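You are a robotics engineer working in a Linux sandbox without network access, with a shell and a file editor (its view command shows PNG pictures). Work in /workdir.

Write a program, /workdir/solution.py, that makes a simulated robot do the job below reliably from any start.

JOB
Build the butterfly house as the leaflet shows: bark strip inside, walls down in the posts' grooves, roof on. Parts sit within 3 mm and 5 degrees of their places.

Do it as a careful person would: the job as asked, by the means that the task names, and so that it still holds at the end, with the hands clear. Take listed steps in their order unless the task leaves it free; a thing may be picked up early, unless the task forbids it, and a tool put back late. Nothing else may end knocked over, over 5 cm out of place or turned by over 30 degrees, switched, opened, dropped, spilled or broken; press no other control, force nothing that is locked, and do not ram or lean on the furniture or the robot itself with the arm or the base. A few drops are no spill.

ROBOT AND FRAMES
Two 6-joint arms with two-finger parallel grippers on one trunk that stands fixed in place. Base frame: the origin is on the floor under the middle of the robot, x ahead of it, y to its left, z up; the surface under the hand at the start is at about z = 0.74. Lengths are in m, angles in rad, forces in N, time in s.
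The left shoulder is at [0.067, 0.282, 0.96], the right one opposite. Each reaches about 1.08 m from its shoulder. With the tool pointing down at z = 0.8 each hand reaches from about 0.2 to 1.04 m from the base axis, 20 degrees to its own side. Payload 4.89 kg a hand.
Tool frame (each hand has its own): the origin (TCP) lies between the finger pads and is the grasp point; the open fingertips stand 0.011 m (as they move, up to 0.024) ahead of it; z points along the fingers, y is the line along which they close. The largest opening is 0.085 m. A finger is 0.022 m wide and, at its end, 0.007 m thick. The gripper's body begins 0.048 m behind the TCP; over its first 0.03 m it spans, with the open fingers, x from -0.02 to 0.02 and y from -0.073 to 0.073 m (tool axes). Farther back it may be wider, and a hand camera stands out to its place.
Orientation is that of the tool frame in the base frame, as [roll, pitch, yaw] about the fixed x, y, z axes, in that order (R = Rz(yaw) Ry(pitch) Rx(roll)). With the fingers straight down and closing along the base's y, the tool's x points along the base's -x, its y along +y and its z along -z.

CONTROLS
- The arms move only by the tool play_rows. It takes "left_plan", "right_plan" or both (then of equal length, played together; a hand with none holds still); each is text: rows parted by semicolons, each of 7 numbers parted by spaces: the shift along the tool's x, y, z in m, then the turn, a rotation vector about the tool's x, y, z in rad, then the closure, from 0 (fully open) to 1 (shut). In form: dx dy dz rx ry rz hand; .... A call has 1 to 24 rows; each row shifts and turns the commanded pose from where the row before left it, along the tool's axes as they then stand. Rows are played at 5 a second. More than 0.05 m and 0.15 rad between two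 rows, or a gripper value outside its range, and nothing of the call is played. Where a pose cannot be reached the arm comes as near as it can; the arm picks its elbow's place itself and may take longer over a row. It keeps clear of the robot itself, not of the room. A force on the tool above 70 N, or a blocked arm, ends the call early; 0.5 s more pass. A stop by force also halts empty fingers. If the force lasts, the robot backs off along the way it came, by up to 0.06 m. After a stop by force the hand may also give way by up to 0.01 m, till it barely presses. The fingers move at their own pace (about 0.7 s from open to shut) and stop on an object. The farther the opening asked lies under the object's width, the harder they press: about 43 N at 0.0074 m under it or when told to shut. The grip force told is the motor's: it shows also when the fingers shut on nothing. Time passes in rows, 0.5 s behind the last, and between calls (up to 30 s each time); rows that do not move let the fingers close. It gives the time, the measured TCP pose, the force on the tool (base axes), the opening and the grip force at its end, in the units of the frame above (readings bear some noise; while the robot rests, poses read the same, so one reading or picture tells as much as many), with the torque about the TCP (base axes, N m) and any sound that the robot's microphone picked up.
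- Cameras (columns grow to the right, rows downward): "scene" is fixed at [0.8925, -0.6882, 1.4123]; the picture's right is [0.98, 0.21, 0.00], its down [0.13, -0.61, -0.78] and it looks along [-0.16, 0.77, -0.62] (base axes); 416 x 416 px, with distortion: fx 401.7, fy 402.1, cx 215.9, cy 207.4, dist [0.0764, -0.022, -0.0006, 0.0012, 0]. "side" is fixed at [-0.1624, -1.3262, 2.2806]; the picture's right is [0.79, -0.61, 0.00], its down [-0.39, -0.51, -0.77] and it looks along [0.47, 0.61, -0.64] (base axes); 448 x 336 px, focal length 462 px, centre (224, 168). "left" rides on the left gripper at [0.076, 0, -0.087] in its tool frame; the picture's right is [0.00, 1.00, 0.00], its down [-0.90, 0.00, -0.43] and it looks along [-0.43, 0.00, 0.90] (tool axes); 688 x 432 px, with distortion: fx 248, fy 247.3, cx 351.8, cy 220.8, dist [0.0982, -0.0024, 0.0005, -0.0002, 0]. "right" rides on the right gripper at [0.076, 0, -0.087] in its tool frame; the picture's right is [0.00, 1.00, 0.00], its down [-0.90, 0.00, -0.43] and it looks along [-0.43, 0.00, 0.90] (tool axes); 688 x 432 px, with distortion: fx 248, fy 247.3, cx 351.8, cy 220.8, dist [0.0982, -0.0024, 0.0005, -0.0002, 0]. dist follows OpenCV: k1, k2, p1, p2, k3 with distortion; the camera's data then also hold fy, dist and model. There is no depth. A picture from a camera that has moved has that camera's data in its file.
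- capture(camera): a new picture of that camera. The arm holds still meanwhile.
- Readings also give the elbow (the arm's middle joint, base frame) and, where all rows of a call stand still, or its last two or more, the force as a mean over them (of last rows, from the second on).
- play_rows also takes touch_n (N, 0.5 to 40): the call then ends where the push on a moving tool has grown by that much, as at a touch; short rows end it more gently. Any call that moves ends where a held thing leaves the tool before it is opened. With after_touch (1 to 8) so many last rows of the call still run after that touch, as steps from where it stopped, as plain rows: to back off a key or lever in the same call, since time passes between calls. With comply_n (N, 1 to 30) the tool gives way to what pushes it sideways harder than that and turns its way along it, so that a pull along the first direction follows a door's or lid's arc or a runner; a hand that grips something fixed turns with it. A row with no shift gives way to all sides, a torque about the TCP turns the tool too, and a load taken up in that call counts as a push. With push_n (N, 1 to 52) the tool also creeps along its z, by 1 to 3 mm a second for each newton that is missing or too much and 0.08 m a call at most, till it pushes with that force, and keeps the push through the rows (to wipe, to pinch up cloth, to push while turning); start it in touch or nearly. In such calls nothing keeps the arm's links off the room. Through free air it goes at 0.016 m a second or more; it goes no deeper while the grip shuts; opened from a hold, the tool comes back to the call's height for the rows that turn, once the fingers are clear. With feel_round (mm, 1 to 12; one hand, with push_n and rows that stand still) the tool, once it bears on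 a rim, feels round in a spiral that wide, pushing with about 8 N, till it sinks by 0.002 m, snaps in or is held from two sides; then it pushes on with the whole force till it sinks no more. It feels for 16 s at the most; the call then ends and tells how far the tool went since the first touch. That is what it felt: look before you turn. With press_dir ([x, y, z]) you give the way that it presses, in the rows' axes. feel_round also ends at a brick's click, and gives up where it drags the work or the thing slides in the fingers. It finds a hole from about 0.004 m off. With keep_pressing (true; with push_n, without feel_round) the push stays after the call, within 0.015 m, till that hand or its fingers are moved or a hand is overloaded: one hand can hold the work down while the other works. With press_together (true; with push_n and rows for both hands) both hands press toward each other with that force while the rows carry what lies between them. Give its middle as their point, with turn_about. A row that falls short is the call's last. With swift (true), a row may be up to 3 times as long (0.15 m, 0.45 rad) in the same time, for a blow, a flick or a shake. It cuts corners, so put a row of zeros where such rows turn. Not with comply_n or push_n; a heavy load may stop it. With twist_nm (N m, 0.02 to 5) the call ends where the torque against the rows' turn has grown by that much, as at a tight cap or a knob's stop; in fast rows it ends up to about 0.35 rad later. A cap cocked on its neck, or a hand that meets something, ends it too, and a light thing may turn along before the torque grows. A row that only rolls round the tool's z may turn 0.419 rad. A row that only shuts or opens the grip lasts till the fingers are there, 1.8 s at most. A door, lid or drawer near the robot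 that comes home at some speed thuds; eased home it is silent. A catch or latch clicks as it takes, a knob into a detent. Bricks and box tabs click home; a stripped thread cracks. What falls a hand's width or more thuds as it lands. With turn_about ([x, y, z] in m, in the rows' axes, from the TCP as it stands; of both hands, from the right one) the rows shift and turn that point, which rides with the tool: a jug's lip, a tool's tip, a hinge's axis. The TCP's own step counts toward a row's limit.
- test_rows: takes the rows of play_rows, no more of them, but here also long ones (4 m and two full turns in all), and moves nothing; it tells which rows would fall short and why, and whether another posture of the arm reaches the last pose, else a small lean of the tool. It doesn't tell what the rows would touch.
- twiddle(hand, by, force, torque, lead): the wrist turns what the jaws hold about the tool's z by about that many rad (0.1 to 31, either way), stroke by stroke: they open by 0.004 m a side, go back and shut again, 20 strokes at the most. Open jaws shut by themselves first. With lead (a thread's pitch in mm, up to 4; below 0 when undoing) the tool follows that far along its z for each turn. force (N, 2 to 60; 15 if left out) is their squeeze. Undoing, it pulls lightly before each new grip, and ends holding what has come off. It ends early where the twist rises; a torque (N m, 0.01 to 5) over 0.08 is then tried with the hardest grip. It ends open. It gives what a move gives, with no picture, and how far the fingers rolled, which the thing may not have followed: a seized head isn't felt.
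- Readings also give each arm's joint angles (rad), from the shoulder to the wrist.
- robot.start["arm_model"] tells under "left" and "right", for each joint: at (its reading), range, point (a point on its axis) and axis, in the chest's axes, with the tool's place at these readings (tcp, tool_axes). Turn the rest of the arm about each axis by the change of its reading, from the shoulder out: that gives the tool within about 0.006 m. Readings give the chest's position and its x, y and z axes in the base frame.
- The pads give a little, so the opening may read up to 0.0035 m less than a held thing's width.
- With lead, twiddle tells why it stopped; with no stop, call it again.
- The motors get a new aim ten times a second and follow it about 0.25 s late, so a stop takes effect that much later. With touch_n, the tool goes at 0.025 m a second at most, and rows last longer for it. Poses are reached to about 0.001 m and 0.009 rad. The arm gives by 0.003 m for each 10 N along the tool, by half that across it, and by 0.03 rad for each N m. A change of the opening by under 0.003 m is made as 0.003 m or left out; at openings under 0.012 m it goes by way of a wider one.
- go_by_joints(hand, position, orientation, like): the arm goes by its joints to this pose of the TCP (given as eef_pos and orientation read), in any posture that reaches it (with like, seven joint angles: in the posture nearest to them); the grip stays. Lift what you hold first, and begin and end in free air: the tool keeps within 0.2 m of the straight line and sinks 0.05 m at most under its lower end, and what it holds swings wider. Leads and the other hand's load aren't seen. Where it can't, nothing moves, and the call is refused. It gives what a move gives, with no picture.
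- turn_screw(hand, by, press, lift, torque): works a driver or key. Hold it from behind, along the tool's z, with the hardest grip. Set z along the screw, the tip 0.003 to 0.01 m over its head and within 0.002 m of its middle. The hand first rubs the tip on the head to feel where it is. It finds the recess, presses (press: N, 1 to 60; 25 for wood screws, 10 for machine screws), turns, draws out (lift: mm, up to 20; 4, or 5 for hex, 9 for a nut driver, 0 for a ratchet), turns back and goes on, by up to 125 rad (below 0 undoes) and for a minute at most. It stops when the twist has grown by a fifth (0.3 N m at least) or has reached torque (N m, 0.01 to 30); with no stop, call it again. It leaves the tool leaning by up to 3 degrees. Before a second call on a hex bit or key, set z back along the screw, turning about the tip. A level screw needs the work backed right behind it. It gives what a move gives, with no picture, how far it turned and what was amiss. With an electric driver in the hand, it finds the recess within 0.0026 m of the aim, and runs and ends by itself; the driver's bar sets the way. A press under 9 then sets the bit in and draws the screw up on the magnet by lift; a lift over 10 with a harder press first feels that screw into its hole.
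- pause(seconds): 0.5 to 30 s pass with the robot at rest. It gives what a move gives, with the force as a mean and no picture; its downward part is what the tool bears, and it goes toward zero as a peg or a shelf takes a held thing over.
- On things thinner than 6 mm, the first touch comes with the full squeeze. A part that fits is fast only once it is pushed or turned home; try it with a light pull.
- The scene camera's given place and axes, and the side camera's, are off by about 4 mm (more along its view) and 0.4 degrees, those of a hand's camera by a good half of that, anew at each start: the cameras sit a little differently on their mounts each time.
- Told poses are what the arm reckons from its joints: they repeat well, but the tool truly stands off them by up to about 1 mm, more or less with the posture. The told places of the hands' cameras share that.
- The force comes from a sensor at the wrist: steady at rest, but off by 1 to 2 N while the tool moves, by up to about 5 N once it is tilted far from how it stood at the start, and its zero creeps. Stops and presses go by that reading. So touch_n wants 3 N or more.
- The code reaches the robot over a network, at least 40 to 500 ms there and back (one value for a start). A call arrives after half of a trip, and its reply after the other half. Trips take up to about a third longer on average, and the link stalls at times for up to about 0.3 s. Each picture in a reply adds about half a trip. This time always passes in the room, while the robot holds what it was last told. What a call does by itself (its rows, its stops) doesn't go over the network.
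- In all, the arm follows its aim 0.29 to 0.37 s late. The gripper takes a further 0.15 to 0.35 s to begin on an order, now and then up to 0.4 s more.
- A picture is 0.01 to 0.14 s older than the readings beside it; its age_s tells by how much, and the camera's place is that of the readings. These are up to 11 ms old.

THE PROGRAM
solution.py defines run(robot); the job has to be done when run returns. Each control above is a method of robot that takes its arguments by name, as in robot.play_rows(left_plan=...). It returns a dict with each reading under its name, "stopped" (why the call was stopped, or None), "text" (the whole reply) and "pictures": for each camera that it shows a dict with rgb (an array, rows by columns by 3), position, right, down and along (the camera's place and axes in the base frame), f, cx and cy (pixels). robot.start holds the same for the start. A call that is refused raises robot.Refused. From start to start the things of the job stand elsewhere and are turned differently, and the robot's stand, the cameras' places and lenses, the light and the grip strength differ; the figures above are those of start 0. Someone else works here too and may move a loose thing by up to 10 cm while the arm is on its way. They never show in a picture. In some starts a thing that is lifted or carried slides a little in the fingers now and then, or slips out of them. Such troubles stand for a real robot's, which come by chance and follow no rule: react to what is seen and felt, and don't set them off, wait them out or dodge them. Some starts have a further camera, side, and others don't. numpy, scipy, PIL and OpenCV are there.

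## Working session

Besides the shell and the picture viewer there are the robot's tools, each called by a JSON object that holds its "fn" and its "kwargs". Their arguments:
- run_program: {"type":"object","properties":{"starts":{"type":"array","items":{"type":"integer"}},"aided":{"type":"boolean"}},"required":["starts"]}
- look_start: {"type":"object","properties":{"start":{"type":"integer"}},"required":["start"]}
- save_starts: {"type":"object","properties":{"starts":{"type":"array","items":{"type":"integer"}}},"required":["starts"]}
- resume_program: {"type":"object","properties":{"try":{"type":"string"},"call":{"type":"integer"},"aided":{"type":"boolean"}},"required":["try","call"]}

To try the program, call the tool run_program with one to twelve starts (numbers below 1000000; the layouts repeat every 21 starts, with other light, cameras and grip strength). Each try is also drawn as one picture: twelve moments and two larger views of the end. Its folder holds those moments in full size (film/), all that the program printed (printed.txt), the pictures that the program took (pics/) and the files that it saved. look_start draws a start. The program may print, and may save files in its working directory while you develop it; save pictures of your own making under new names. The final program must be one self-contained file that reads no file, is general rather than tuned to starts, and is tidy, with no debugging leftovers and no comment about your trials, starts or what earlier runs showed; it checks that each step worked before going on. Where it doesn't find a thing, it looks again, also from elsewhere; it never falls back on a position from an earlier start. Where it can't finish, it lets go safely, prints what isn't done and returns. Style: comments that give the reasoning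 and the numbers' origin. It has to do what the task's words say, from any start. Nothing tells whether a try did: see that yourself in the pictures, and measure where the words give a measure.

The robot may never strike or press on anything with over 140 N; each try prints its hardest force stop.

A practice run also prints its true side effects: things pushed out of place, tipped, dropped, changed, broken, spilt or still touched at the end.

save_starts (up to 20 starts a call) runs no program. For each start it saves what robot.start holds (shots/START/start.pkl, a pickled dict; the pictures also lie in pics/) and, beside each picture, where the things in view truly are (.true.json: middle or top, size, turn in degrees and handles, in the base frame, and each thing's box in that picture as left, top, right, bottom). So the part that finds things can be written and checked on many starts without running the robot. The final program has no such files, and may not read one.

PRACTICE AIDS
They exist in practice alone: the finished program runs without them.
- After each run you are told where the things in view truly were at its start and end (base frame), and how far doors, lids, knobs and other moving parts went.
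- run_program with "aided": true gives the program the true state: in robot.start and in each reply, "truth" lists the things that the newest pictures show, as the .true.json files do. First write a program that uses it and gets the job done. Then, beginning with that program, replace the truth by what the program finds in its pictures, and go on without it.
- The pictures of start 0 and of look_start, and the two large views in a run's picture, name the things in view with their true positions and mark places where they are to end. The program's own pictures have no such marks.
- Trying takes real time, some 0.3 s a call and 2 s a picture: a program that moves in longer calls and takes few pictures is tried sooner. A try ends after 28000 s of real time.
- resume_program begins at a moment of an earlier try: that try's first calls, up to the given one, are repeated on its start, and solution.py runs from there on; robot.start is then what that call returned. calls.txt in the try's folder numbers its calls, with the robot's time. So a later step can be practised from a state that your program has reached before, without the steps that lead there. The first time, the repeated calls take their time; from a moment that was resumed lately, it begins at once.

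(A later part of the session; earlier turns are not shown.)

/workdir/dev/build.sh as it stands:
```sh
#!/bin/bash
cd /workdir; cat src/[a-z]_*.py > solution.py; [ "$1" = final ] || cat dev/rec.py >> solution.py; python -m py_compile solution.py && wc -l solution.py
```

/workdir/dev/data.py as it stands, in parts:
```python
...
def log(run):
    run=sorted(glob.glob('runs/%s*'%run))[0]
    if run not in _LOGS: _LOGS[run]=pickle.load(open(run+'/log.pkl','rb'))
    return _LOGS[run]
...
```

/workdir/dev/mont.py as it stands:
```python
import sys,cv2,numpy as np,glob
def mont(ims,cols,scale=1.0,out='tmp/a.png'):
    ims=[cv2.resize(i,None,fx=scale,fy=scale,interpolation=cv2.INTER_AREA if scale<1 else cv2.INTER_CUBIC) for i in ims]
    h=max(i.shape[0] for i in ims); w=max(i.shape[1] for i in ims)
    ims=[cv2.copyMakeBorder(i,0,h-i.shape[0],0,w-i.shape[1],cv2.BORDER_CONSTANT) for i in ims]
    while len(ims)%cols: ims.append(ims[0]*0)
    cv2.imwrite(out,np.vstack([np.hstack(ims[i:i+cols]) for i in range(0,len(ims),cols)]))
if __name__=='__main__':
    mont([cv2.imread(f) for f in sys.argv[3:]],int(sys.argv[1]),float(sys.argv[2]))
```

```bash
cd /workdir && cat dev/rec.py dev/drops.py dev/res.py dev/resume.py dev/data.py dev/cases.py dev/ed.py
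```

```text
# ---- development recorder
import pickle as _pickle, time as _time
JOB = None
def _state():
    if JOB is None or not hasattr(JOB, 'parts'): return None
    return dict(v=2, poses={t.name: (t.place, t.base and t.base.name) for t in [JOB.board, JOB.post_holder, JOB.wall_holder, JOB.leaflet, *JOB.parts]},
                arms={a.side: (a.mount, a.part and a.part.name, a.grip and (a.grip.pose, a.grip.width, 0, a.grip.on_top), a.aim) for a in JOB.arms})
class _Rec:
    def __init__(s, robot):
        s._r = robot; s.start = robot.start; s.Refused = robot.Refused; s.log = [('start', {}, robot.start)]
    def __getattr__(s, name):
        f = getattr(s._r, name)
        def call(**kw):
            st = _state(); r = f(**kw); s.log.append((name, kw, dict(r, state=st)))
            return r
        return call
_run, _init = run, Job.__init__
def _init2(self, robot):
    global JOB
    JOB = self; _init(self, robot)
Job.__init__ = _init2
REC = None
def run(robot):
    global REC
    REC = _Rec(robot); t0 = _time.process_time()
    try: _run(REC)
    finally:
        print('calls', len(REC.log), 'pictures', sum(n == 'capture' for n, _, _ in REC.log), 'cpu %.0f' % (_time.process_time() - t0))
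        _pickle.dump(REC.log, open('log.pkl', 'wb'))
def NOTE(text):
    with open('notes.txt', 'a') as f: f.write(text + ('@%d' % (len(REC.log) - 1) if text[0] == '\n' else '') + '; ')
DROP = None   # development only: (arm, rows) -> row at which to open the jaws, or None
def _play(self, **kw):
    st = _state(); hit = False
    if DROP and JOB and 'touch_n' not in kw:
        for arm in JOB.arms:
            key = arm.side + '_plan'
            if key in kw and getattr(arm, 'part', None):
                rows = [r.split() for r in kw[key].split(';')]
                i = DROP(arm, rows) if len(rows) > 7 else None
                if i is not None:
                    rows = rows[:i + 3][:22]; hit = True
                    for r in rows[i:]: r[6] = '%.3f' % max(0, 1 - arm.grip.opening / OPEN)
                    rows += [['0'] * 6 + [rows[-1][6]], ['0'] * 6 + ['1']]
                    kw[key] = '; '.join(' '.join(r) for r in rows); NOTE('DROP %s' % arm.part.name)
    r = self._r.play_rows(**kw)
    if hit: r = dict(r, stopped='the held thing left the tool')
    self.log.append(('play_rows', kw, dict(r, state=st)))
    return r
_Rec.play_rows = _play
_rnd = None; _todo = None; _put = Job.put
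def _put2(self, part, plan):
    global DROP, _rnd, _todo
    if _rnd is None:
        _rnd = np.random.default_rng(int(abs(REC.start['left_eef_pos'][0]) * 1e4))
        _todo = WHICH(self, _rnd)
    def hook(arm, rows):
        global DROP
        DROP = None; _todo.remove(part)
        return int(_rnd.integers(0, len(rows) - 4))
    DROP = hook if part in _todo else None
    try: return _put(self, part, plan)
    finally: DROP = None
Job.put = _put2
WHICH = lambda job, r: [job.bark, job.posts[r.integers(4)], *[job.walls[i] for i in r.permutation(4)[:2]]] + [job.roof] * int(r.random() < 0.4)
"""Prints, for runs, the troubles and (aided) the true end errors of the parts."""
import sys,glob,re,json,pickle,numpy as np
for r in sorted(glob.glob('runs/%s*'%sys.argv[1])):
    n=open(r+'/notes.txt').read()
    print(r[5:],'again',n.count('again'),'|',' | '.join(x.split('@')[0] for x in re.findall(r'TROUBLE ([^\n]*)',n)),'|',open(r+'/printed.txt').read().strip().split('\n')[-2:])
"""usage: python dev/resume.py RUN CALL body.py [poses-from-fallen]: builds solution.py that restores the job state and runs body(job)."""
import sys,base64,subprocess
exec(open('dev/data.py').read())
run,call,body=sys.argv[1],int(sys.argv[2]),sys.argv[3]
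job,_=at(run,call,after=True)
poses={t.name:(t.place,t.base and t.base.name) for t in [job.board,job.post_holder,job.wall_holder,job.leaflet,*job.parts]}
if len(sys.argv)>4: poses=[p for r,p,n in pickle.load(open('tmp/fallen0.pkl','rb'))+pickle.load(open('tmp/fallen1.pkl','rb')) if r==run][0]
L=log(run); last=next(L[i][2] for i in range(min(call,len(L)-1),-1,-1) if 'left_eef_pos' in L[i][2])
start={k:v for k,v in {**L[0][2],**last}.items() if k not in('pictures','truth','state','text')}
arms={a.side:(a.mount,a.part and a.part.name,a.grip and (a.grip.pose,a.grip.width,0,a.grip.on_top)) for a in job.arms}
blob=base64.b64encode(pickle.dumps((start,poses,arms))).decode()
subprocess.run('dev/build.sh',shell=True)
open('solution.py','a').write('''
import base64 as _b
_START,_POSES,_ARMS=_pickle.loads(_b.b64decode(%r))
def _init3(self, robot):
    robot.start={**_START,**robot.start}; robot.log[0]=('start',{},robot.start); _init2(self, robot)
    ALL=self.ALL={t.name:t for t in [self.board,self.post_holder,self.wall_holder,self.leaflet,*self.parts]}
    for k,(p,b) in _POSES.items(): ALL[k].place,ALL[k].base=p,ALL.get(b)
    for a in self.arms:
        a.mount,held,g=_ARMS[a.side]; a.part=ALL.get(held); a.grip=g and Grip(*g)
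        if a.part: a.order=0
        elif a.opening>0.08: a.order=OPEN
    self.calibrated=True; self.tours=1
Job.__init__=_init3
'''%blob+open(body).read())
import sys,glob,pickle,os; sys.path.insert(0,'dev')
from mont import mont
exec(''.join(open(f).read() for f in sorted(glob.glob('src/[a-z]_*.py'))))
KINDS={'bark strip':(BARK,'brown'),'cedar floor board':(BOARD,'orange'),'grooved post':(POST,'white'),'post holder':(POST_HOLDER,'tan'),'wall holder':(WALL_HOLDER,'tan'),'red roof':(ROOF,'red')}
def part_of(t):
    n=t['name']
    if 'panel' in n: k,c=WALL,n.split()[0]
    elif n in KINDS: k,c=KINDS[n]
    else: return None
    return Part(n,k,c,place=shift(t['centre'][0],t['centre'][1],t['foot_top_z'][0])@turn(z=t['yaw']*DEG))
class FakeRobot:
    Refused=KeyError
    def __init__(s,start): s.start=start
def load(run):
    L=pickle.load(open(run+'/log.pkl','rb')); R=FakeRobot(L[0][2]); A={s:Arm(R,s) for s in('left','right')}; pics=[]; TR={}
    for i,(name,kw,r) in enumerate(L):
        for t in r.get('truth',[]): TR[(t['name'],tuple(t['centre']))]=t
        if name=='capture':
            p=Picture(r['pictures'][kw['camera']],A[kw['camera']],Boxes.joined([a.hand() for a in A.values()])); p.raw=r['pictures'][kw['camera']]['rgb']; p.truth=[q for q in map(part_of,r.get('truth',[])) if q]; p.rawtruth=r.get('truth',[]); p.call=i; pics.append(p)
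        elif 'left_eef_pos' in r:
            for a in A.values(): a._read(r)
    return A,pics,[p for p in map(part_of,TR.values()) if p]
RUNS=sorted(glob.glob('runs/01[34]_*'))
np.set_printoptions(suppress=True,precision=2,linewidth=170)
def overlay(pic,parts,things,zoom=4,pad=25,focus=None,size=None):
    trs=[Trace(pic,p,Boxes.joined([t.boxes() for t in things if t is not p]),4) for p in parts]
    px=np.concatenate([t.pixels for t in trs[:focus]]) 
    if not len(px): px=np.array([[344,216.]])
    lo=np.maximum(px.min(0)-pad,0).astype(int); hi=np.minimum(px.max(0)+pad,pic.size).astype(int)
    if size: zoom=size/max(hi-lo)
    im=cv2.resize(pic.raw[lo[1]:hi[1],lo[0]:hi[0],::-1],None,fx=zoom,fy=zoom,interpolation=cv2.INTER_CUBIC)
    for t in trs:
        off,v=matches(t.offsets,t.strengths,np.zeros(len(t.points)),1.0)
        for p,w in zip(t.pixels,v):
            cv2.circle(im,tuple((((p-lo+0.5)*zoom-0.5)*16).astype(int).tolist()),20,(0,255,0) if w>0.4 else (255,0,255),-1,cv2.LINE_AA,4)
    return im
def err(p,P,turns=None):
    T=[t for t in P if t.kind is p.kind and t.colour==p.colour]
    if not T: return np.zeros(3)
    t=min(T,key=lambda t:np.linalg.norm(t.pose[:2,3]-p.pose[:2,3])); m=360/(turns or len(p.kind.turns))
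    return np.r_[(p.pose[:2,3]-t.pose[:2,3])*1000,(untwist(inv(t.pose)@p.pose)[5]/DEG+m/2)%m-m/2]


_LOGS={}
def log(run):
    run=sorted(glob.glob('runs/%s*'%run))[0]
    if run not in _LOGS: _LOGS[run]=pickle.load(open(run+'/log.pkl','rb'))
    return _LOGS[run]
def at(run,call,after=False):
    """The job as it stood at this capture (after: at the next call), and the picture."""
    L=log(run); job=Job(FakeRobot(L[0][2])); n,kw,r=L[call]
    last=next(L[i][2] for i in range(call,-1,-1) if 'left_eef_pos' in L[i][2])
    st=L[min(call+after,len(L)-1)][2].get('state')
    for a in job.arms: a._read(last)
    if st:
        ALL={t.name:t for t in [job.board,job.post_holder,job.wall_holder,job.leaflet,*job.parts]}
        if 'v' in st:
            for k,(p,b) in st['poses'].items(): ALL[k].place,ALL[k].base=p,ALL.get(b)
        else:
            for t in ALL.values(): t.pose=None
            for k,(p,s) in st['poses'].items():
                if s is None: ALL[k].pose=p
                else: ALL[k].base,ALL[k].place=job.board,s
        job.calibrated=True
        for a in job.arms:
            a.mount,held,g,a.aim=st['arms'][a.side]; a.part=ALL.get(held); a.grip=g and Grip(*g)
    p=None
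    if n=='capture':
        arm=job.arms[kw['camera']=='right']; p=Picture(r['pictures'][kw['camera']],arm,Boxes.joined([a.hand() for a in job.arms])); p.tool=arm.pose; p.raw=r['pictures'][kw['camera']]['rgb']; p.rawtruth=r.get('truth',[]); p.call=call
    return job,p
def caps(run): return [i for i,l in enumerate(log(run)) if l[0]=='capture']
exec(open('dev/fallen.py').read())
NOTE=lambda t:None
def cases():
    for r,poses,names in pickle.load(open('tmp/fallen0.pkl','rb'))+pickle.load(open('tmp/fallen1.pkl','rb')):
        for name in names:
            job=Job(FakeRobot(log(r)[0][2])); ALL={t.name:t for t in [job.board,job.post_holder,job.wall_holder,job.leaflet,*job.parts]}
            for k,(p,b) in poses.items(): ALL[k].place,ALL[k].base=p,ALL.get(b)
            for n in names:
                if n!=name: ALL[n].pose=None
            part=ALL[name]
            for step in job.steps:
                if part in step: break
                for q in step:
                    if q.base is not job.board: q.place=job.free_seats(q)[0]; q.base=job.board
            if part is job.bark:
                for q in job.posts:
                    if q.base is job.board: q.pose=None
            yield r[9:],job,part
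BGR=dict(white=(255,255,255),tan=(120,170,200),orange=(60,130,230),brown=(30,50,90),red=(40,40,200),yellow=(40,220,240),green=(60,170,60),blue=(220,120,50))
def top(job,part,extra=(),R=0.25,px=380):
    im=np.full((px,px,3),130,np.uint8); c=part.middle()
    f=lambda p:np.c_[px/2-(p[:,1]-c[1])*px/2/R,px/2-(p[:,0]-c[0])*px/2/R]
    items=[(t.boxes(),BGR[t.colour] if t is not job.leaflet else (200,200,200),t is part) for t in job.things()]+[(b,None,False) for b in extra]
    S=np.array(list(itertools.product((-1,1),repeat=3)))
    for B,col,hi in sorted(items,key=lambda i:(i[1] is None,i[0].bounds()[1][:,2].max() if i[1]!=(200,200,200) else 0)):
        for P,h in zip(B.poses,B.halves):
            H=cv2.convexHull(f(apply(P,S*h)).astype(np.int32))
            if col: cv2.fillConvexPoly(im,H,col)
            cv2.polylines(im,[H],True,(255,0,255) if hi or not col else (0,0,0),2 if hi else 1)
    return im
def sub(f,a,b):
    f='src/'+f if '/' not in f else f
    s=open(f).read(); assert s.count(a)==1,(f,a,s.count(a)); open(f,'w').write(s.replace(a,b))
def cut(f,a,b,new):
    """replace from the start of a up to (not including) b"""
    f='src/'+f if '/' not in f else f
    s=open(f).read(); assert s.count(a)==1,(f,a,s.count(a)); i=s.index(a); j=s.index(b,i+1) if b else len(s); open(f,'w').write(s[:i]+new+s[j:])
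```

```bash
cd /workdir && dev/build.sh
```

```text
1921 solution.py
```

{"fn": "run_program", "kwargs": {"starts": [36,38,41,43,45,47]}}

```text
start 36: the program ran to its end; ended at 557 s after 234 calls; force stops 0; side effects: none; picture: runs/028_start36/film.png
truly, at the start (base frame, m): cedar floor board middle [0.759, -0.073, 0.75], turned 3.0 degrees; grooved post middle [0.879, 0.338, 0.822], turned 92.0 degrees; grooved post middle [0.881, 0.283, 0.822], turned -178.0 degrees; grooved post middle [0.882, 0.228, 0.822], turned 92.0 degrees; grooved post middle [0.883, 0.173, 0.822], turned 2.0 degrees; bark strip middle [0.876, 0.013, 0.792], turned -177.0 degrees; yellow wall panel middle [0.813, -0.295, 0.807], turned -57.0 degrees; green wall panel middle [0.878, -0.396, 0.807], turned -57.0 degrees; green wall panel middle [0.904, -0.235, 0.807], turned -57.0 degrees; blue wall panel middle [0.97, -0.335, 0.807], turned -57.0 degrees; red roof middle [0.72, 0.183, 0.778], turned 121.0 degrees; wall holder middle [0.891, -0.315, 0.755], turned -57.0 degrees
truly, at the end (base frame, m): cedar floor board middle [0.752, -0.071, 0.75], turned 4.0 degrees; grooved post middle [0.799, -0.113, 0.812], turned 94.0 degrees; grooved post middle [0.71, -0.119, 0.812], turned 4.0 degrees; grooved post middle [0.793, -0.023, 0.812], turned -176.0 degrees; grooved post middle [0.703, -0.029, 0.812], turned -86.0 degrees; bark strip middle [0.752, -0.071, 0.797], turned -176.0 degrees; yellow wall panel middle [0.748, -0.026, 0.819], turned -176.0 degrees; green wall panel middle [0.706, -0.075, 0.819], turned -86.0 degrees; green wall panel middle [0.796, -0.068, 0.819], turned -87.0 degrees; blue wall panel middle [0.754, -0.116, 0.819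], turned 5.0 degrees; red roof middle [0.751, -0.071, 0.906], turned -176.0 degrees
The butterfly house is built.
calls 235 pictures 40 cpu 51

start 38: the program ran to its end; ended at 1518 s after 557 calls; force stops 0; side effects: none; picture: runs/028_start38/film.png
truly, at the start (base frame, m): cedar floor board middle [0.813, -0.001, 0.75], turned 66.0 degrees; grooved post middle [0.972, 0.374, 0.822], turned 81.0 degrees; grooved post middle [0.963, 0.32, 0.822], turned 171.0 degrees; grooved post middle [0.955, 0.265, 0.822], turned 81.0 degrees; grooved post middle [0.947, 0.211, 0.822], turned -9.0 degrees; bark strip middle [0.758, 0.183, 0.792], turned -155.0 degrees; yellow wall panel middle [0.741, -0.293, 0.807], turned -89.0 degrees; green wall panel middle [0.743, -0.413, 0.807], turned -89.0 degrees; green wall panel middle [0.851, -0.292, 0.807], turned -89.0 degrees; blue wall panel middle [0.853, -0.412, 0.807], turned -89.0 degrees; red roof middle [0.778, 0.349, 0.778], turned -49.0 degrees; wall holder middle [0.797, -0.352, 0.755], turned -89.0 degrees; post holder middle [0.954, 0.26, 0.755], turned -99.0 degrees
truly, at the end (base frame, m): cedar floor board middle [0.809, -0.001, 0.75], turned 67.0 degrees; grooved post middle [0.75, -0.025, 0.812], turned -23.0 degrees; grooved post middle [0.868, 0.022, 0.812], turned 157.0 degrees; grooved post middle [0.832, -0.06, 0.812], turned 68.0 degrees; grooved post middle [0.785, 0.058, 0.812], turned -113.0 degrees; bark strip middle [0.809, -0.001, 0.797], turned 67.0 degrees; yellow wall panel middle [0.849, -0.019, 0.819], turned -114.0 degrees; green wall panel middle [0.791, -0.043, 0.819], turned 156.0 degrees; green wall panel middle [0.826, 0.04, 0.819], turned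 157.0 degrees; blue wall panel middle [0.767, 0.016, 0.819], turned -113.0 degrees; red roof middle [0.809, -0.001, 0.906], turned -23.0 degrees
Setback: the bark strip slipped out of the left hand.
Setback: the bark strip slipped out of the right hand.
Setback: the bark strip slipped out of the left hand.
Setback: the bark strip slipped out of the left hand.
Setback: the roof slipped out of the left hand.
The butterfly house is built.
calls 558 pictures 124 cpu 120

start 41: the program ran to its end; ended at 817 s after 300 calls; force stops 0; side effects: none; picture: runs/028_start41/film.png
truly, at the start (base frame, m): cedar floor board middle [0.878, -0.091, 0.75], turned 86.0 degrees; grooved post middle [0.901, 0.341, 0.822], turned 97.0 degrees; grooved post middle [0.908, 0.286, 0.822], turned -173.0 degrees; grooved post middle [0.914, 0.231, 0.822], turned 97.0 degrees; grooved post middle [0.921, 0.177, 0.822], turned 7.0 degrees; bark strip middle [0.819, 0.35, 0.792], turned 68.0 degrees; yellow wall panel middle [0.782, -0.326, 0.807], turned -61.0 degrees; green wall panel middle [0.84, -0.431, 0.807], turned -61.0 degrees; green wall panel middle [0.878, -0.273, 0.807], turned -61.0 degrees; blue wall panel middle [0.936, -0.378, 0.807], turned -61.0 degrees; red roof middle [0.727, 0.094, 0.778], turned -75.0 degrees; post holder middle [0.915, 0.226, 0.755], turned -83.0 degrees; wall holder middle [0.859, -0.352, 0.755], turned -61.0 degrees
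truly, at the end (base frame, m): cedar floor board middle [0.872, -0.085, 0.75], turned 87.0 degrees; grooved post middle [0.825, -0.128, 0.812], turned -3.0 degrees; grooved post middle [0.829, -0.038, 0.813], turned -93.0 degrees; grooved post middle [0.919, -0.043, 0.812], turned 178.0 degrees; grooved post middle [0.914, -0.133, 0.813], turned 87.0 degrees; bark strip middle [0.872, -0.086, 0.797], turned -93.0 degrees; yellow wall panel middle [0.827, -0.084, 0.819], turned -93.0 degrees; green wall panel middle [0.874, -0.041, 0.82], turned -3.0 degrees; green wall panel middle [0.87, -0.131, 0.82], turned -2.0 degrees; blue wall panel middle [0.916, -0.087, 0.819], turned 87.0 degrees; red roof middle [0.872, -0.086, 0.907], turned 177.0 degrees
Setback: the bark strip slipped out of the left hand.
The butterfly house is built.
calls 301 pictures 57 cpu 67

start 43: the program ran to its end; ended at 583 s after 245 calls; force stops 0; side effects: none; picture: runs/028_start43/film.png
truly, at the start (base frame, m): cedar floor board middle [0.836, -0.126, 0.75], turned 87.0 degrees; grooved post middle [0.891, 0.261, 0.822], turned 105.0 degrees; grooved post middle [0.905, 0.207, 0.822], turned -165.0 degrees; grooved post middle [0.919, 0.154, 0.822], turned 105.0 degrees; grooved post middle [0.934, 0.101, 0.822], turned 15.0 degrees; bark strip middle [0.712, -0.148, 0.792], turned 106.0 degrees; yellow wall panel middle [0.7, -0.412, 0.807], turned -75.0 degrees; green wall panel middle [0.731, -0.528, 0.807], turned -75.0 degrees; green wall panel middle [0.807, -0.384, 0.807], turned -75.0 degrees; blue wall panel middle [0.837, -0.5, 0.807], turned -75.0 degrees; red roof middle [0.743, 0.098, 0.778], turned -82.0 degrees; wall holder middle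 [0.769, -0.456, 0.755], turned -75.0 degrees; post holder middle [0.921, 0.15, 0.755], turned -75.0 degrees
truly, at the end (base frame, m): cedar floor board middle [0.83, -0.114, 0.75], turned 89.0 degrees; grooved post middle [0.876, -0.069, 0.812], turned 179.0 degrees; grooved post middle [0.786, -0.067, 0.812], turned -91.0 degrees; grooved post middle [0.784, -0.158, 0.812], turned -1.0 degrees; grooved post middle [0.874, -0.16, 0.812], turned 88.0 degrees; bark strip middle [0.83, -0.114, 0.797], turned -91.0 degrees; yellow wall panel middle [0.876, -0.114, 0.819], turned -91.0 degrees; green wall panel middle [0.831, -0.069, 0.819], turned 179.0 degrees; green wall panel middle [0.829, -0.159, 0.819], turned 179.0 degrees; blue wall panel middle [0.785, -0.112, 0.819], turned 89.0 degrees; red roof middle [0.831, -0.113, 0.906], turned -1.0 degrees
The butterfly house is built.
calls 246 pictures 42 cpu 53

start 45: the program ran to its end; ended at 1249 s after 449 calls; force stops 0; side effects: house side on the floor; picture: runs/028_start45/film.png
truly, at the start (base frame, m): cedar floor board middle [0.719, 0.004, 0.75], turned -5.0 degrees; grooved post middle [0.897, 0.355, 0.822], turned 93.0 degrees; grooved post middle [0.9, 0.3, 0.822], turned -177.0 degrees; grooved post middle [0.902, 0.245, 0.822], turned 93.0 degrees; grooved post middle [0.905, 0.19, 0.822], turned 3.0 degrees; bark strip middle [0.922, 0.044, 0.792], turned -134.0 degrees; yellow wall panel middle [0.797, -0.28, 0.807], turned -83.0 degrees; green wall panel middle [0.81, -0.399, 0.807], turned -83.0 degrees; green wall panel middle [0.906, -0.268, 0.807], turned -83.0 degrees; blue wall panel middle [0.92, -0.387, 0.807], turned -83.0 degrees; red roof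 middle [0.737, 0.203, 0.778], turned 14.0 degrees; post holder middle [0.902, 0.24, 0.755], turned -87.0 degrees
truly, at the end (base frame, m): cedar floor board middle [0.715, 0.001, 0.75], turned -5.0 degrees; grooved post middle [0.666, -0.04, 0.812], turned -5.0 degrees; grooved post middle [0.764, 0.042, 0.812], turned 175.0 degrees; grooved post middle [0.675, 0.05, 0.812], turned -95.0 degrees; grooved post middle [0.756, -0.048, 0.812], turned 85.0 degrees; bark strip middle [0.715, 0.001, 0.797], turned 175.0 degrees; yellow wall panel middle [0.797, -0.28, 0.807], turned -83.0 degrees; green wall panel middle [0.335, -0.075, 0.003], turned 94.0 degrees; green wall panel middle [0.76, -0.004, 0.819], turned -95.0 degrees; blue wall panel middle [0.711, -0.044, 0.819], turned 174.0 degrees; red roof middle [0.737, 0.203, 0.778], turned 14.0 degrees
Setback: the green wall 2 slipped out of the right hand.
Setback: the green wall 2 is not to be seen.
Setback: the green wall 2 is not to be seen.
Setback: the green wall 2 is not to be seen.
Setback: the floor board is not to be seen.
Setback: the green wall 2 is not to be seen.
Setback: the green wall 2 is not to be seen.
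Not done, still to go in: green wall 2, yellow wall, roof.
calls 450 pictures 133 cpu 132

start 47: the program ran to its end; ended at 653 s after 242 calls; force stops 0; side effects: none; picture: runs/028_start47/film.png
truly, at the start (base frame, m): cedar floor board middle [0.802, 0.038, 0.75], turned -162.0 degrees; grooved post middle [0.899, 0.489, 0.822], turned 98.0 degrees; grooved post middle [0.907, 0.435, 0.822], turned -172.0 degrees; grooved post middle [0.914, 0.38, 0.822], turned 98.0 degrees; grooved post middle [0.922, 0.326, 0.822], turned 8.0 degrees; bark strip middle [1.026, 0.338, 0.792], turned 122.0 degrees; yellow wall panel middle [0.781, -0.175, 0.807], turned -93.0 degrees; green wall panel middle [0.775, -0.295, 0.807], turned -93.0 degrees; green wall panel middle [0.891, -0.181, 0.807], turned -93.0 degrees; blue wall panel middle [0.885, -0.301, 0.807], turned -93.0 degrees; red roof middle [0.752, 0.297, 0.778], turned 69.0 degrees; post holder middle [0.915, 0.375, 0.755], turned -82.0 degrees
truly, at the end (base frame, m): cedar floor board middle [0.794, 0.034, 0.75], turned -162.0 degrees; grooved post middle [0.823, 0.091, 0.812], turned -163.0 degrees; grooved post middle [0.737, 0.063, 0.813], turned -72.0 degrees; grooved post middle [0.851, 0.005, 0.813], turned 108.0 degrees; grooved post middle [0.765, -0.023, 0.812], turned 18.0 degrees; bark strip middle [0.794, 0.034, 0.797], turned -162.0 degrees; yellow wall panel middle [0.808, -0.009, 0.819], turned -162.0 degrees; green wall panel middle [0.752, 0.019, 0.819], turned -73.0 degrees; green wall panel middle [0.837, 0.048, 0.82], turned -72.0 degrees; blue wall panel middle [0.78, 0.077, 0.819], turned 18.0 degrees; red roof middle [0.794, 0.035, 0.907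], turned -162.0 degrees
The butterfly house is built.
calls 243 pictures 40 cpu 52
```

```bash
cd /workdir && for r in 45 38; do echo == $r; cat runs/028_start$r/notes.txt | cut -c1-900; echo; done
```

```text
== 45

survey@0; roof 0.66; floor  0.57; 0.38 0.50 0.39 0.50; wall h 0.50; 0.44 0.44; post h 0.53; 0.41 0.25; bark s 0.74; blue w 0.73; green  0.74; green  0.73; yellow 0.72; leafle 0.56; 
bark strip right cost 0.1 w 12 z [ 0.42  0.   -0.91] [-1. -1.]@25; bark st 0.75 [0.4 -0.9 -0.4 -0.0 -0.3 -0.3]; w 0.2; held 0.60 [-0.3 -0.6 0.2 -0.2 -0.1 0.1]; floor b 0.83 [0.3 -0.4 0.1 0.0 0.0 0.0]; touch 1 err -0.8 F 0.6; slide 1 h -7.9 F [ 0.   0.3 -0.5]; home 1 0.5 F [0.  0.1 0.4]; floor b 0.76 [-3.1 -2.9 0.3 0.0 0.0 0.5]; bark st 0.72 [-0.0 -0.1 -1.1 0.0 -0.1 0.2]; 
post 1 left cost 0.0 w 24 z [-0.26  0.   -0.97] [-1. -1.]@42; post ho 0.78 [0.8 0.1 0.4 0.0 0.0 -0.0]; w 0.8; held 0.62 [-0.3 0.6 -0.1 -0.0 0.1 0.0]; floor b 0.69 [-0.5 0.2 0.4 0.0 0.0 -0.0]; touch 1 err -0.3 F 0.7; slide 1 h -8.4 F [-0.6  0.7  0.7]; home 1 0.1 F [-0.7  0.7  1.2]; floor b 0.70 [-2.4 -1.9 0.5 0.0 0.0 -0.2]; post 1 0.78 [-0.0 0.4 -0.7 0.1 0.1 0.2]; 
post 2 left cost 0.0 w 24 z [ 0.    0.26 -0.97] [-1. -1.]@62; post ho 0.81 [-0.3 0.1 0.3 0.0 0.0 0.0]; w 1.4; held 0.60 [-0.5 -0.5 -0.7 -0.1 0.1 -0.1]; floor b 0.67 [-0.1 0.2 -1.0 0.0 0.0 0.1]; touch 1 err -0.1 F 0.4; slide 1 h -8.5 F [-0.5  1.4  1.1]; home 1 0.0 F [-0.4  0.2  2. ]; floor b 0.65 [2.9 2.9 0.1 0.0 0.0 0.1]; post 2 0.86 [0.2 0.0 -0.1 -0.2 -0.1 0.1]; 
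post 3 left cost 0.0 w 24 z [-0.26  0.   -0.97] [-1. -1.]@80; post ho 0.83 [0.3 -0.3 -0.6 0.0 0.0 -0.0]; w 0.6; held 0.60 [0.1 0.3 -0.2 -0.2 0.2 0.0]; floor b 0.71 [-0.1 -0.4 -0.3 0.0 0.0 -0.1]; touch 1 err -0.4 F 0.3; slide 1 h -8.4 F [0.2 1.5 0.5]; home 1 0.3 F [0.8 1.3 1.5]; floor b 0.66 [-1.8 1.6 -0.0 0.0 0.0 0.2]; post 3 0.77 [-0.1 0.0 0.4 -0.0 0.1 0.4]; 
post 4 left cost 0.0 w 24 z [-0.   -0.26 -0.97] [-1. -1.]@99; post ho 0.84 [-0.0 0.0 0.0 0.0 0.0 0.0]; w 0.7; held 0.66 [0.2 -0.3 0.4 -0.3 -0.0 0.0]; floor b 0.73 [-0.2 0.1 0.2 0.0 0.0 -0.1]; touch 1 err -0.2 F 0.6; slide 1 h -8.1 F [ 1.2 -0.1  0.3]; home 1 -0.3 F [0.8 0.8 1.5]; floor b 0.74 [1.5 -2.5 -0.0 0.0 0.0 -0.3]; post 4 0.78 [0.0 -0.0 0.0 0.0 -0.0 -0.0]; 
blue wall right cost 0.0 w 6 z [-0.26  0.   -0.97] [-1.  0.]@119; blue wa 0.91 [0.5 0.6 -0.0 0.1 -0.0 -0.1]; w 0.4; held 0.84 [-0.5 -0.4 -0.7 -0.0 -0.2 -0.1]; floor b 0.75 [0.7 0.4 -0.6 0.0 0.0 -0.0]; peck 4.5 -0.6 h -8.1; peck -0.7 -0.2 h -18.0; home 1 1.0 F [ 0.7 -0.6  1.2]; floor b 0.72 [0.0 -0.1 0.5 0.0 0.0 -0.1]; blue wa 0.94 [-0.0 0.1 -0.1 -0.2 0.0 0.1]; 
green wall 1 right cost 0.9 w 6 z [ 0.  0. -1.] [-1.  0.]@146; green w 0.87 [0.7 0.0 -0.0 0.1 0.0 -0.3]; w -0.3; held 0.83 [0.2 -0.1 -0.3 -0.0 0.0 -0.0]; floor b 0.73 [0.1 -0.0 -0.2 0.0 0.0 -0.0]; peck 3.1 -0.2 h -8.4; peck -0.1 0.6 h -12.1; peck -2.9 0.4 h -12.6; peck -2.8 -0.8 h -18.0; home 1 85.3 F [0.2 0.1 1.1]; again; held 0.88 [0.3 0.1 0.1 -0.0 -0.3 -0.0]; floor b 0.71 [0.1 -0.5 0.6 0.0 0.0 -0.1]; peck 4.2 -0.0 h -9.2; peck -1.1 -0.3 h -18.8; home 1 -0.1 F [0.5 1.1 1.7]; floor b 0.74 [0.1 -0.5 0.1 0.0 0.0 -0.2]; green w 0.83 [-0.0 0.0 0.1 -0.1 0.0 0.3]; 
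green wall 2 right cost 0.7 w 6 z [ 0.26  0.   -0.97] [1. 0.]@182; green w 0.87 [-0.9 -0.8 0.0 -0.2 -0.0 0.2]; w 0.6; 
TROUBLE the green wall 2 slipped out of the right hand@193; 
survey@196; floor b 0.54 [-0.4 0.1 0.0 0.0 0.0 0.0]; wall ho 0.84 [-0.4 -0.2 0.3 0.0 0.0 -0.1]; post ho 0.79 [-0.5 -0.1 0.5 0.0 0.0 -0.1]; 
stray green wall 2 guesses 0@220; 0.24/-0.03 0.24/-0.14; loose 0.12 at [ 0.921 -0.745  0.818] up [ 0.1  -0.38  0.92]; 0.26/-0.04 0.20/-0.08; loose 0.13 at [ 0.929 -0.762  0.81 ] up [ 0.12 -0.63  0.76]; 
TROUBLE the green wall 2 is not to be seen@239; 
survey@239; floor b 0.71 [-0.5 -0.1 -0.7 0.0 0.0 0.0]; wall ho 0.74 [0.0 0.4 -0.1 0.0 0.0 0.1]; post ho 0.72 [-0.8 0.4 -0.9 0.0 0.0 0.1]; 
stray green wall 2 guesses 0@264; 0.20/-0.05 0.22/-0.12; loose 0.10 at [ 0.81  -0.753  0.896] up [-0.57  0.82 -0.04]; 0.46/-0.03 0.53/0.15; loose 0.27 at [ 0.778 -0.817  0.91 ] up [-0.92 -0.09 -0.37]; 
TROUBLE the green wall 2 is not to be seen@286; 
survey@286; floor b 0.69 [0.0 -0.2 0.2 0.0 0.0 -0.1]; wall ho 0.80 [0.2 -0.2 -0.1 0.0 0.0 -0.0]; post ho 0.75 [0.6 -0.3 0.5 0.0 0.0 -0.1]; 
stray green wall 2 guesses 0@312; 0.30/-0.06 0.25/-0.15; loose 0.15 at [ 0.628 -0.736  0.827] up [ 0.51  0.18 -0.84]; 0.32/-0.04 0.23/-0.04; loose 0.16 at [ 0.681 -0.774  0.807] up [ 0.05 -0.8   0.6 ]; 
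TROUBLE the green wall 2 is not to be seen@333; 
survey@333; floor b 0.52 [0.3 0.1 0.5 0.0 0.0 0.0]; floor  0.18; 
TROUBLE the floor board is not to be seen@357; 
survey@357; floor b 0.70 [-0.0 0.2 -0.0 0.0 0.0 0.1]; wall ho 0.74 [-0.2 0.2 0.2 0.0 0.0 -0.0]; post ho 0.73 [-0.7 0.4 -0.6 0.0 0.0 0.1]; 
stray green wall 2 guesses 0@382; 0.46/-0.29 0.49/0.00; loose 0.25 at [ 0.794 -0.843  0.883] up [-0.99  0.02  0.13]; 0.39/-0.32 0.37/-0.27; loose 0.19 at [ 0.837 -0.795  0.89 ] up [ 0.09  0.73 -0.68]; 
TROUBLE the green wall 2 is not to be seen@404; 
survey@404; floor b 0.68 [0.1 -0.1 0.2 0.0 0.0 -0.0]; wall ho 0.80 [0.1 -0.1 0.0 0.0 0.0 -0.0]; post ho 0.75 [0.7 -0.5 0.8 0.0 0.0 -0.1]; 
stray green wall 2 guesses 0@429; 0.40/-0.10 0.47/-0.08; loose 0.24 at [ 0.663 -0.682  0.901] up [ 0.61 -0.44 -0.66]; 0.34/-0.04 0.28/-0.04; loose 0.17 at [ 0.703 -0.758  0.818] up [-0.11 -0.81  0.58]; 
TROUBLE the green wall 2 is not to be seen@448; 

== 38

survey@0; roof 0.73; floor  0.65; 0.55 0.69 0.56 0.69; wall h 0.55; 0.53 0.53; post h 0.60; 0.53 0.29; bark s 0.74; blue w 0.73; green  0.75; green  0.75; yellow 0.74; leafle 0.55; 
bark strip left cost 0.0 w 12 z [ 0.26  0.   -0.97] [-1. -1.]@25; bark st 0.75 [-0.1 -0.2 -0.3 -0.0 -0.2 -0.9]; w 0.6; 
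TROUBLE the bark strip slipped out of the left hand@37; 
survey@40; floor b 0.69 [0.4 -0.3 0.7 0.0 0.0 0.0]; wall ho 0.80 [0.6 0.3 -0.1 0.0 0.0 -0.0]; post ho 0.73 [0.5 -0.3 0.7 0.0 0.0 -0.1]; 
stray bark strip guesses 0@64; 1.21/0.21 1.02/0.00; loose 0.61 at [ 0.798 -0.143  0.746] up [-0.99 -0.1   0.  ]; 
bark strip right cost 4.7 w 40 z [0. 1. 0.] passed@77; 
bark strip left cost 0.3 w 12 z [ 0.09  0.   -1.  ] [1. 1.]@77; bark st 0.71 [-0.3 0.4 -0.2 0.2 -0.2 -0.0]; w 1.4; 
TROUBLE the bark strip slipped out of the right hand@85; 
survey@88; floor b 0.77 [-0.4 0.1 -0.0 0.0 0.0 0.0]; wall ho 0.71 [-0.3 -0.4 0.5 0.0 0.0 -0.0]; post ho 0.73 [-0.6 0.1 -0.5 0.0 0.0 0.1]; 
stray bark strip guesses 1@113; 1.38/0.26 1.10/-0.07; loose 0.69 at [ 0.796 -0.156  0.746] up [-1.    0.06 -0.  ]; 
bark strip right cost 5.0 w 40 z [0. 1. 0.] passed@128; 
bark strip left cost 0.2 w 12 z [ 0.26  0.   -0.97] [-1.  1.]@128; bark st 0.65 [-0.1 0.3 0.1 0.1 -0.1 -0.0]; w 1.0; held 0.62 [0.4 0.2 0.4 -0.1 -0.2 0.2]; bark st 0.59 [1.0 0.2 -0.3 -0.0 -0.5 0.1]; 
TROUBLE the bark strip slipped out of the left hand@151; 
survey@154; floor b 0.75 [0.0 0.1 0.0 0.0 0.0 -0.0]; wall ho 0.77 [0.2 0.1 -0.2 0.0 0.0 0.0]; post ho 0.73 [0.4 0.0 0.0 0.0 0.0 -0.0]; 
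stray bark strip guesses 0@178; 1.49/0.31 1.16/-0.17; loose 0.75 at [0.865 0.132 0.746] up [-0.27  0.96 -0.  ]; 
bark strip left cost 9.3 w 40 z [0. 1. 0.] passed@192; 
bark strip right cost 3.8 w 12 z [1. 0. 0.] passed@192; 
bark strip left cost 0.2 w 12 z [ 0.26  0.   -0.97] [-1. -1.]@192; bark st 0.77 [-0.3 0.3 -0.0 0.1 0.2 -0.0]; w 0.9; held 0.65 [-0.5 0.4 0.6 -0.1 -2.6 -0.1]; bark st 0.66 [-0.5 3.3 1.8 2.1 0.5 -0.7]; held 0.70 [0.1 -0.6 0.0 -0.0 0.1 -0.0]; bark st 0.70 [1.2 1.3 -1.1 0.6 -0.8 -0.3]; 
TROUBLE the bark strip slipped out of the left hand@234; 
survey@237; floor b 0.54 [0.5 0.0 0.2 0.0 0.0 -0.0]; wall ho 0.80 [0.1 0.3 -0.1 0.0 0.0 -0.0]; post ho 0.75 [0.1 -0.1 0.4 0.0 0.0 -0.1]; 
stray bark strip guesses 0@260; 1.30/0.25 1.01/-0.09; loose 0.65 at [0.889 0.    0.765] up [0.32 0.95 0.  ]; 
bark strip right cost 5.9 w 40 z [ 0. -1.  0.] passed@274; 
bark strip left cost 0.2 w 12 z [ 0.26  0.   -0.97] [-1.  1.]@274; bark st 0.62 [0.4 -0.1 0.4 0.0 -0.6 0.0]; w 0.8; held 0.68 [-0.9 -0.0 -0.2 -0.1 0.1 -0.5]; bark st 0.72 [0.4 0.2 -0.4 -0.1 -0.2 0.2]; held 0.68 [-0.3 -0.5 0.0 0.0 -0.5 -0.3]; floor b 0.71 [0.2 -0.5 -0.1 0.0 0.0 0.1]; touch 1 err -1.5 F 0.3; slide 1 h -8.4 F [ 0.5 -0.1  0.8]; home 1 0.0 F [0.8 0.5 1.3]; floor b 0.71 [2.0 -2.7 -0.1 0.0 0.0 0.1]; bark st 0.69 [0.1 -0.1 -1.4 0.1 0.6 0.5]; 
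post 1 left cost 0.4 w 24 z [-0.   -0.17 -0.98] [-1. -1.]@309; post ho 0.82 [-0.1 -0.0 0.1 0.0 0.0 0.1]; w 1.2; held 0.68 [-0.3 0.4 0.5 -0.1 -0.1 -0.1]; floor b 0.73 [-0.7 0.4 -0.0 0.0 0.0 -0.0]; touch 1 err -0.6 F 0.5; slide 1 h -8.3 F [ 0.  -0.4 -0.3]; home 1 0.2 F [ 0.1 -0.3  1. ]; floor b 0.72 [2.8 -2.8 0.1 0.0 0.0 -0.1]; post 1 0.83 [-0.1 -0.1 -0.4 0.0 -0.0 -0.0]; 
post 2 left cost 0.5 w 24 z [-0.34  0.   -0.94] [-1. -1.]@328; post ho 0.78 [-0.1 -0.4 0.2 0.0 0.0 0.0]; w 0.8; held 0.78 [-0.4 0.5 -0.1 0.3 0.3 -0.1]; floor b 0.76 [0.0 -0.1 -0.0 0.0 0.0 0.1]; touch 1 err 0.2 F 0.7; slide 1 h -8.3 F [1.9 1.2 0. ]; home 1 0.0 F [1.  1.  1.2]; floor b 0.75 [-3.0 2.4 0.3 0.0 0.0 0.1]; post 2 0.78 [-0.0 0.2 -0.4 -0.0 0.0 0.3]; 
post 3 left cost 0.7 w 24 z [-0.   -0.42 -0.91] [-1. -1.]@347; post ho 0.78 [-0.0 0.0 -0.1 0.0 0.0 0.0]; w 1.2; held 0.71 [-0.6 0.1 -0.3 -0.1 -0.3 0.0]; floor b 0.76 [0.3 0.1 -0.5 0.0 0.0 -0.2]; touch 1 err 0.4 F 1.0; slide 1 h -8.3 F [ 1.4  0.3 -0.7]; home 1 0.0 F [1.4 1.2 0.6]; floor b 0.70 [2.2 2.3 -0.1 0.0 0.0 0.0]; post 3 0.70 [-0.0 -0.0 0.2 -0.1 0.1 -0.1]; 
post 4 left cost 0.2 w 24 z [ 0.17  0.   -0.98] [-1. -1.]@365; post ho 0.82 [0.1 0.4 0.3 0.0 0.0 -0.0]; w 0.8; held 0.68 [-0.0 0.4 0.4 -0.4 0.1 -0.3]; floor b 0.73 [-0.1 0.5 0.5 0.0 0.0 0.0]; touch 1 err -0.3 F 0.2; slide 1 h -8.3 F [-0.5  0.2 -0.2]; home 1 0.2 F [-0.1  0.   0.7]; floor b 0.70 [-2.9 -2.8 -0.3 0.0 0.0 0.2]; post 4 0.84 [0.0 -0.1 -0.6 0.0 0.0 0.0]; 
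blue wall right cost 0.0 w 6 z [ 0.26  0.   -0.97] [1. 0.]@384; blue wa 0.91 [-0.1 -0.3 -0.0 0.3 0.0 -0.1]; w 0.9; held 0.86 [0.2 -0.6 0.1 -0.0 -0.3 -0.1]; floor b 0.74 [-0.0 0.2 -0.8 0.0 0.0 -0.1]; peck -3.2 -0.1 h -8.7; peck 0.8 -0.5 h -18.0; home 1 0.5 F [0.7 0.5 0.6]; floor b 0.71 [0.2 0.2 0.1 0.0 0.0 0.1]; blue wa 0.84 [-0.1 -0.1 2.4 0.2 -0.5 0.0]; 
green wall 1 right cost 0.7 w 6 z [ 0.26  0.   -0.97] [1. 0.]@407; green w 0.86 [0.0 -0.6 0.0 0.1 0.0 0.0]; w 1.2; held 0.77 [0.5 -0.5 18.7 0.1 -1.7 -0.0]; floor b 0.73 [-0.1 -0.6 -0.1 0.0 0.0 0.0]; peck -2.8 0.2 h -7.8; peck 1.3 -0.5 h -18.6; home 1 0.3 F [0.5 1.  1.2]; floor b 0.76 [0.1 0.4 0.1 0.0 0.0 -0.0]; green w 0.77 [-0.0 -0.0 -0.3 0.1 0.0 -0.1]; 
green wall 2 right cost 1.1 w 6 z [ 0.57  0.   -0.82] [1. 0.]@430; green w 0.85 [-0.6 -0.4 -0.0 0.1 -0.0 0.1]; w 1.1; held 0.81 [-0.5 -0.2 0.1 0.1 -0.1 -0.2]; floor b 0.76 [0.2 -0.9 0.2 0.0 0.0 -0.1]; peck -3.9 0.6 h -8.5; peck 1.3 -0.4 h -18.3; home 1 84.2 F [1.5 0.9 1.3]; again; held 0.82 [-0.4 -0.2 -0.5 -0.1 0.6 0.1]; floor b 0.75 [0.2 -0.1 -0.1 0.0 0.0 0.0]; peck -3.6 -0.0 h -8.3; peck 1.0 0.2 h -17.6; home 1 0.3 F [1.4 1.3 2. ]; floor b 0.72 [-0.2 0.4 -0.3 0.0 0.0 -0.0]; green w 0.70 [-0.0 -0.1 -0.2 0.2 -0.0 -0.3]; 
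yellow wall right cost 0.0 w 6 z [ 0.26  0.   -0.97] [-1.  0.]@463; yellow  0.82 [-0.1 -0.6 0.0 0.1 0.0 0.1]; w 0.7; held 0.77 [0.3 -0.6 -0.3 0.0 -0.2 -0.2]; floor b 0.74 [0.4 0.6 0.0 0.0 0.0 0.1]; peck 4.0 0.3 h -8.1; peck -0.8 0.4 h -12.1; peck -3.6 0.4 h -11.7; peck -2.7 -1.3 h -18.2; home 1 0.8 F [ 1.  -0.2  0.9]; floor b 0.72 [-0.5 -0.2 -0.1 0.0 0.0 -0.0]; yellow  0.79 [0.0 0.1 1.5 -0.2 0.0 -0.1]; 
roof left cost 0.0 w 24 z [ 0.26  0.   -0.97] [0. 0.]@489; roof 0.90 [-0.4 -0.5 -0.0 0.0 0.0 -0.0]; w 2.5; 
TROUBLE the roof slipped out of the left hand@499; 
survey@502; floor b 0.74 [-0.1 -0.2 0.9 0.0 0.0 0.0]; wall ho 0.78 [0.1 -0.2 1.0 0.0 0.0 -0.0]; post ho 0.74 [-0.2 -0.2 -0.5 0.0 0.0 0.1]; 
stray roof guesses 1@526; 1.66/0.47 1.59/0.00; loose 0.83 at [0.78  0.35  0.755] up [0. 0. 1.]; 
roof left cost 0.5 w 24 z [-0.17  0.04 -0.98] [0. 0.]@539; roof 0.89 [-0.1 0.1 -0.1 -0.0 -0.0 0.0]; w 2.4; held 0.89 [0.1 0.2 0.1 -0.1 -0.0 0.2]; floor b 0.75 [-0.1 0.0 0.0 0.0 0.0 -0.2]; home 1 -0.4 F [0.2 0.3 1.2]; floor b 0.78 [0.1 0.8 0.0 0.0 0.0 0.1]; roof 0.90 [0.4 -0.1 -1.4 0.0 -0.2 -0.1]; 
```

View /workdir/runs/028_start45/film.png

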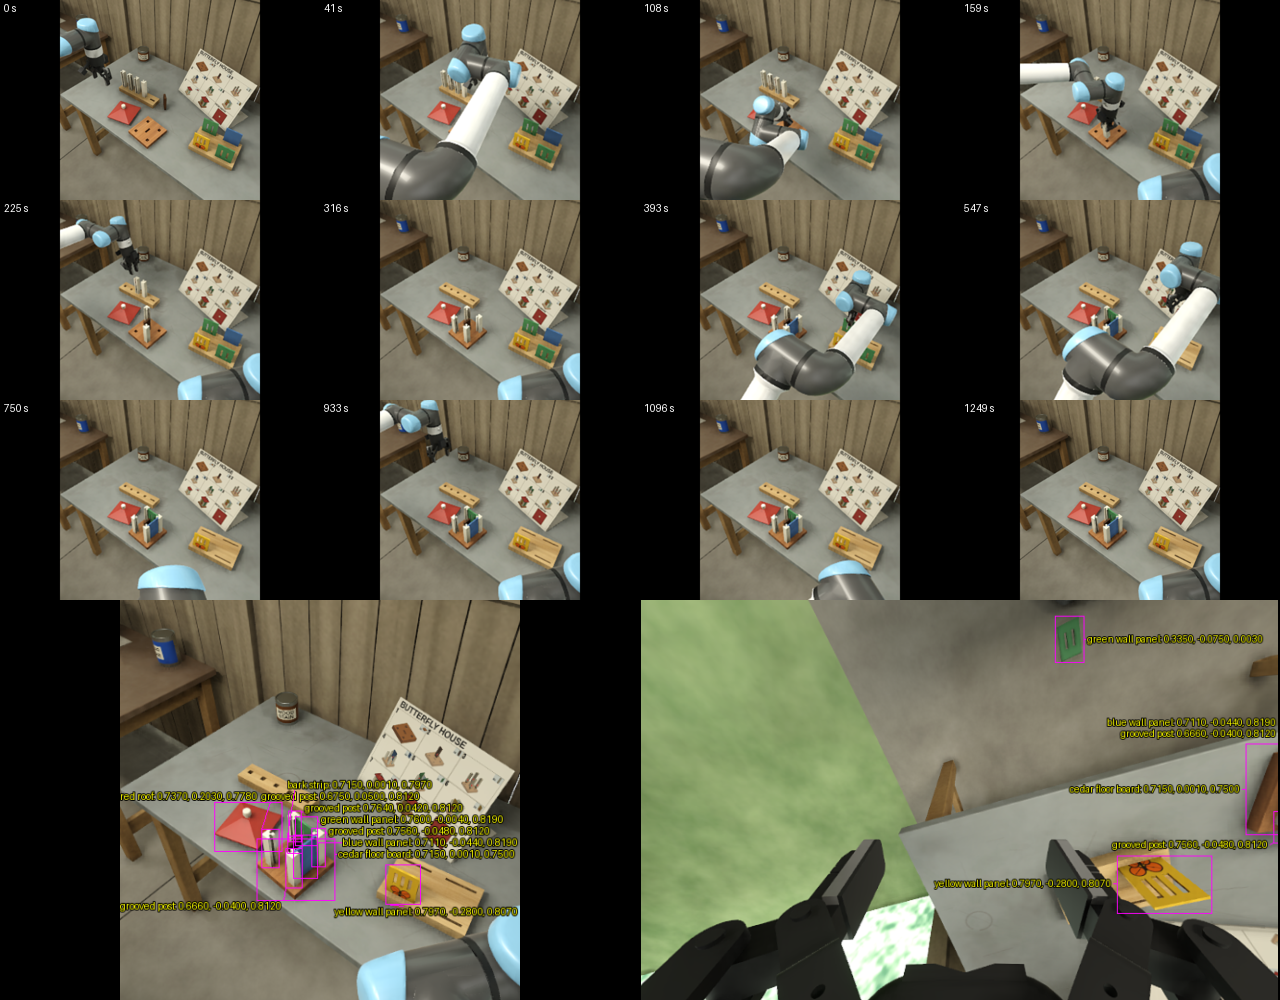

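```bash
cd /workdir && python - <<'E'
exec(open('dev/data.py').read())
L=log('028_start45')
for i in range(184,197):
    n,kw,r=L[i]
    if n=='play_rows':
        k=[x for x in kw if 'plan' in x][0]
        print(i,k,len(kw[k].split(';')),r['t'],r['right_eef_pos'],r['right_orientation'],r['right_opening'],r['stopped'])
print(L[193][2]['text'][:900])
E
cat runs/028_start45/calls.txt | sed -n 190,197p | cut -c1-200
```

```text
184 right_plan 19 469.3 [0.8071, -0.3831, 0.9287] [3.142, 0.261, 1.688] 0.0851 None
186 right_plan 2 472.1 [0.8071, -0.3829, 0.9285] [3.142, 0.261, 1.688] 0.0158 None
187 right_plan 10 475.9 [0.8092, -0.399, 0.866] [-3.14, 0.261, 1.688] 0.0158 None
188 right_plan 3 477.4 [0.8093, -0.399, 0.8661] [3.142, 0.261, 1.688] 0.0158 None
189 right_plan 2 479.1 [0.8094, -0.399, 0.866] [3.14, 0.262, 1.686] 0.0059 None
190 right_plan 3 481.3 [0.8095, -0.3992, 0.896] [-3.142, 0.262, 1.688] 0.0059 None
191 right_plan 3 482.8 [0.8094, -0.3992, 0.8959] [-3.14, 0.262, 1.688] 0.0059 None
192 right_plan 24 488.4 [0.772, -0.1862, 1.0562] [-3.087, 0.07, 3.121] 0.0059 None
193 right_plan 23 489.9 [0.7574, -0.1448, 1.0561] [-3.105, 0.057, -2.867] 0.0 stopped in row 5 (right hand): the held thing left the tool; the commanded pose is now the measured one
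194 right_plan 2 491.4 [0.7574, -0.1445, 1.056] [-3.107, 0.057, -2.867] 0.0109 None
195 right_plan 5 493.3 [0.7535, -0.1434, 1.121] [-3.107, 0.057, -2.867] 0.0109 None
196 right_plan 2 495.7 [0.7535, -0.1435, 1.1209] [-3.107, 0.057, -2.867] 0.0851 None
t: 489.9
left_eef_pos: [0.4498, 0.5503, 1.0785]
left_orientation: [3.142, 0.002, -2.841]
left_wrist_force: [0.0, 0.4, 0.5]
left_wrist_torque: [-0.04, -0.01, -0.01]
left_opening: 0.0851
left_grasp_force: 0.1
left_joint angles: [-0.654, -0.239, 0.0, 1.944, 1.709, 1.571, -0.354]
left_elbow: [-0.0152, 0.3529, 1.3731]
right_eef_pos: [0.7574, -0.1448, 1.0561]
right_orientation: [-3.105, 0.057, -2.867]
right_wrist_force: [0.7, -0.3, 1.2]
right_wrist_torque: [0.04, 0.1, -0.01]
right_opening: 0.0
right_grasp_force: 28.8
right_joint angles: [0.206, 0.581, 0.0, 1.049, 1.691, 1.604, -0.066]
right_elbow: [0.2869, -0.3651, 1.3148]
right joints allow a turn about the tool's z of: [3.142, -2.967]
chest position: [0.0002, -0.0001, 0.9598]
chest axes: [[1.0, -0.0001, 0.0], [0.0001, 1.0, 0.0], [0.0, 0.0, 1.0]]
heard: thud
stopped in row 5 (right hand): the held thing left the tool; the commanded pose is no
190 481.3 s play_rows
191 482.8 s play_rows
192 488.4 s play_rows
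193 489.9 s play_rows
194 491.4 s play_rows
195 493.3 s play_rows
196 495.7 s play_rows
197 500.5 s play_rows
```

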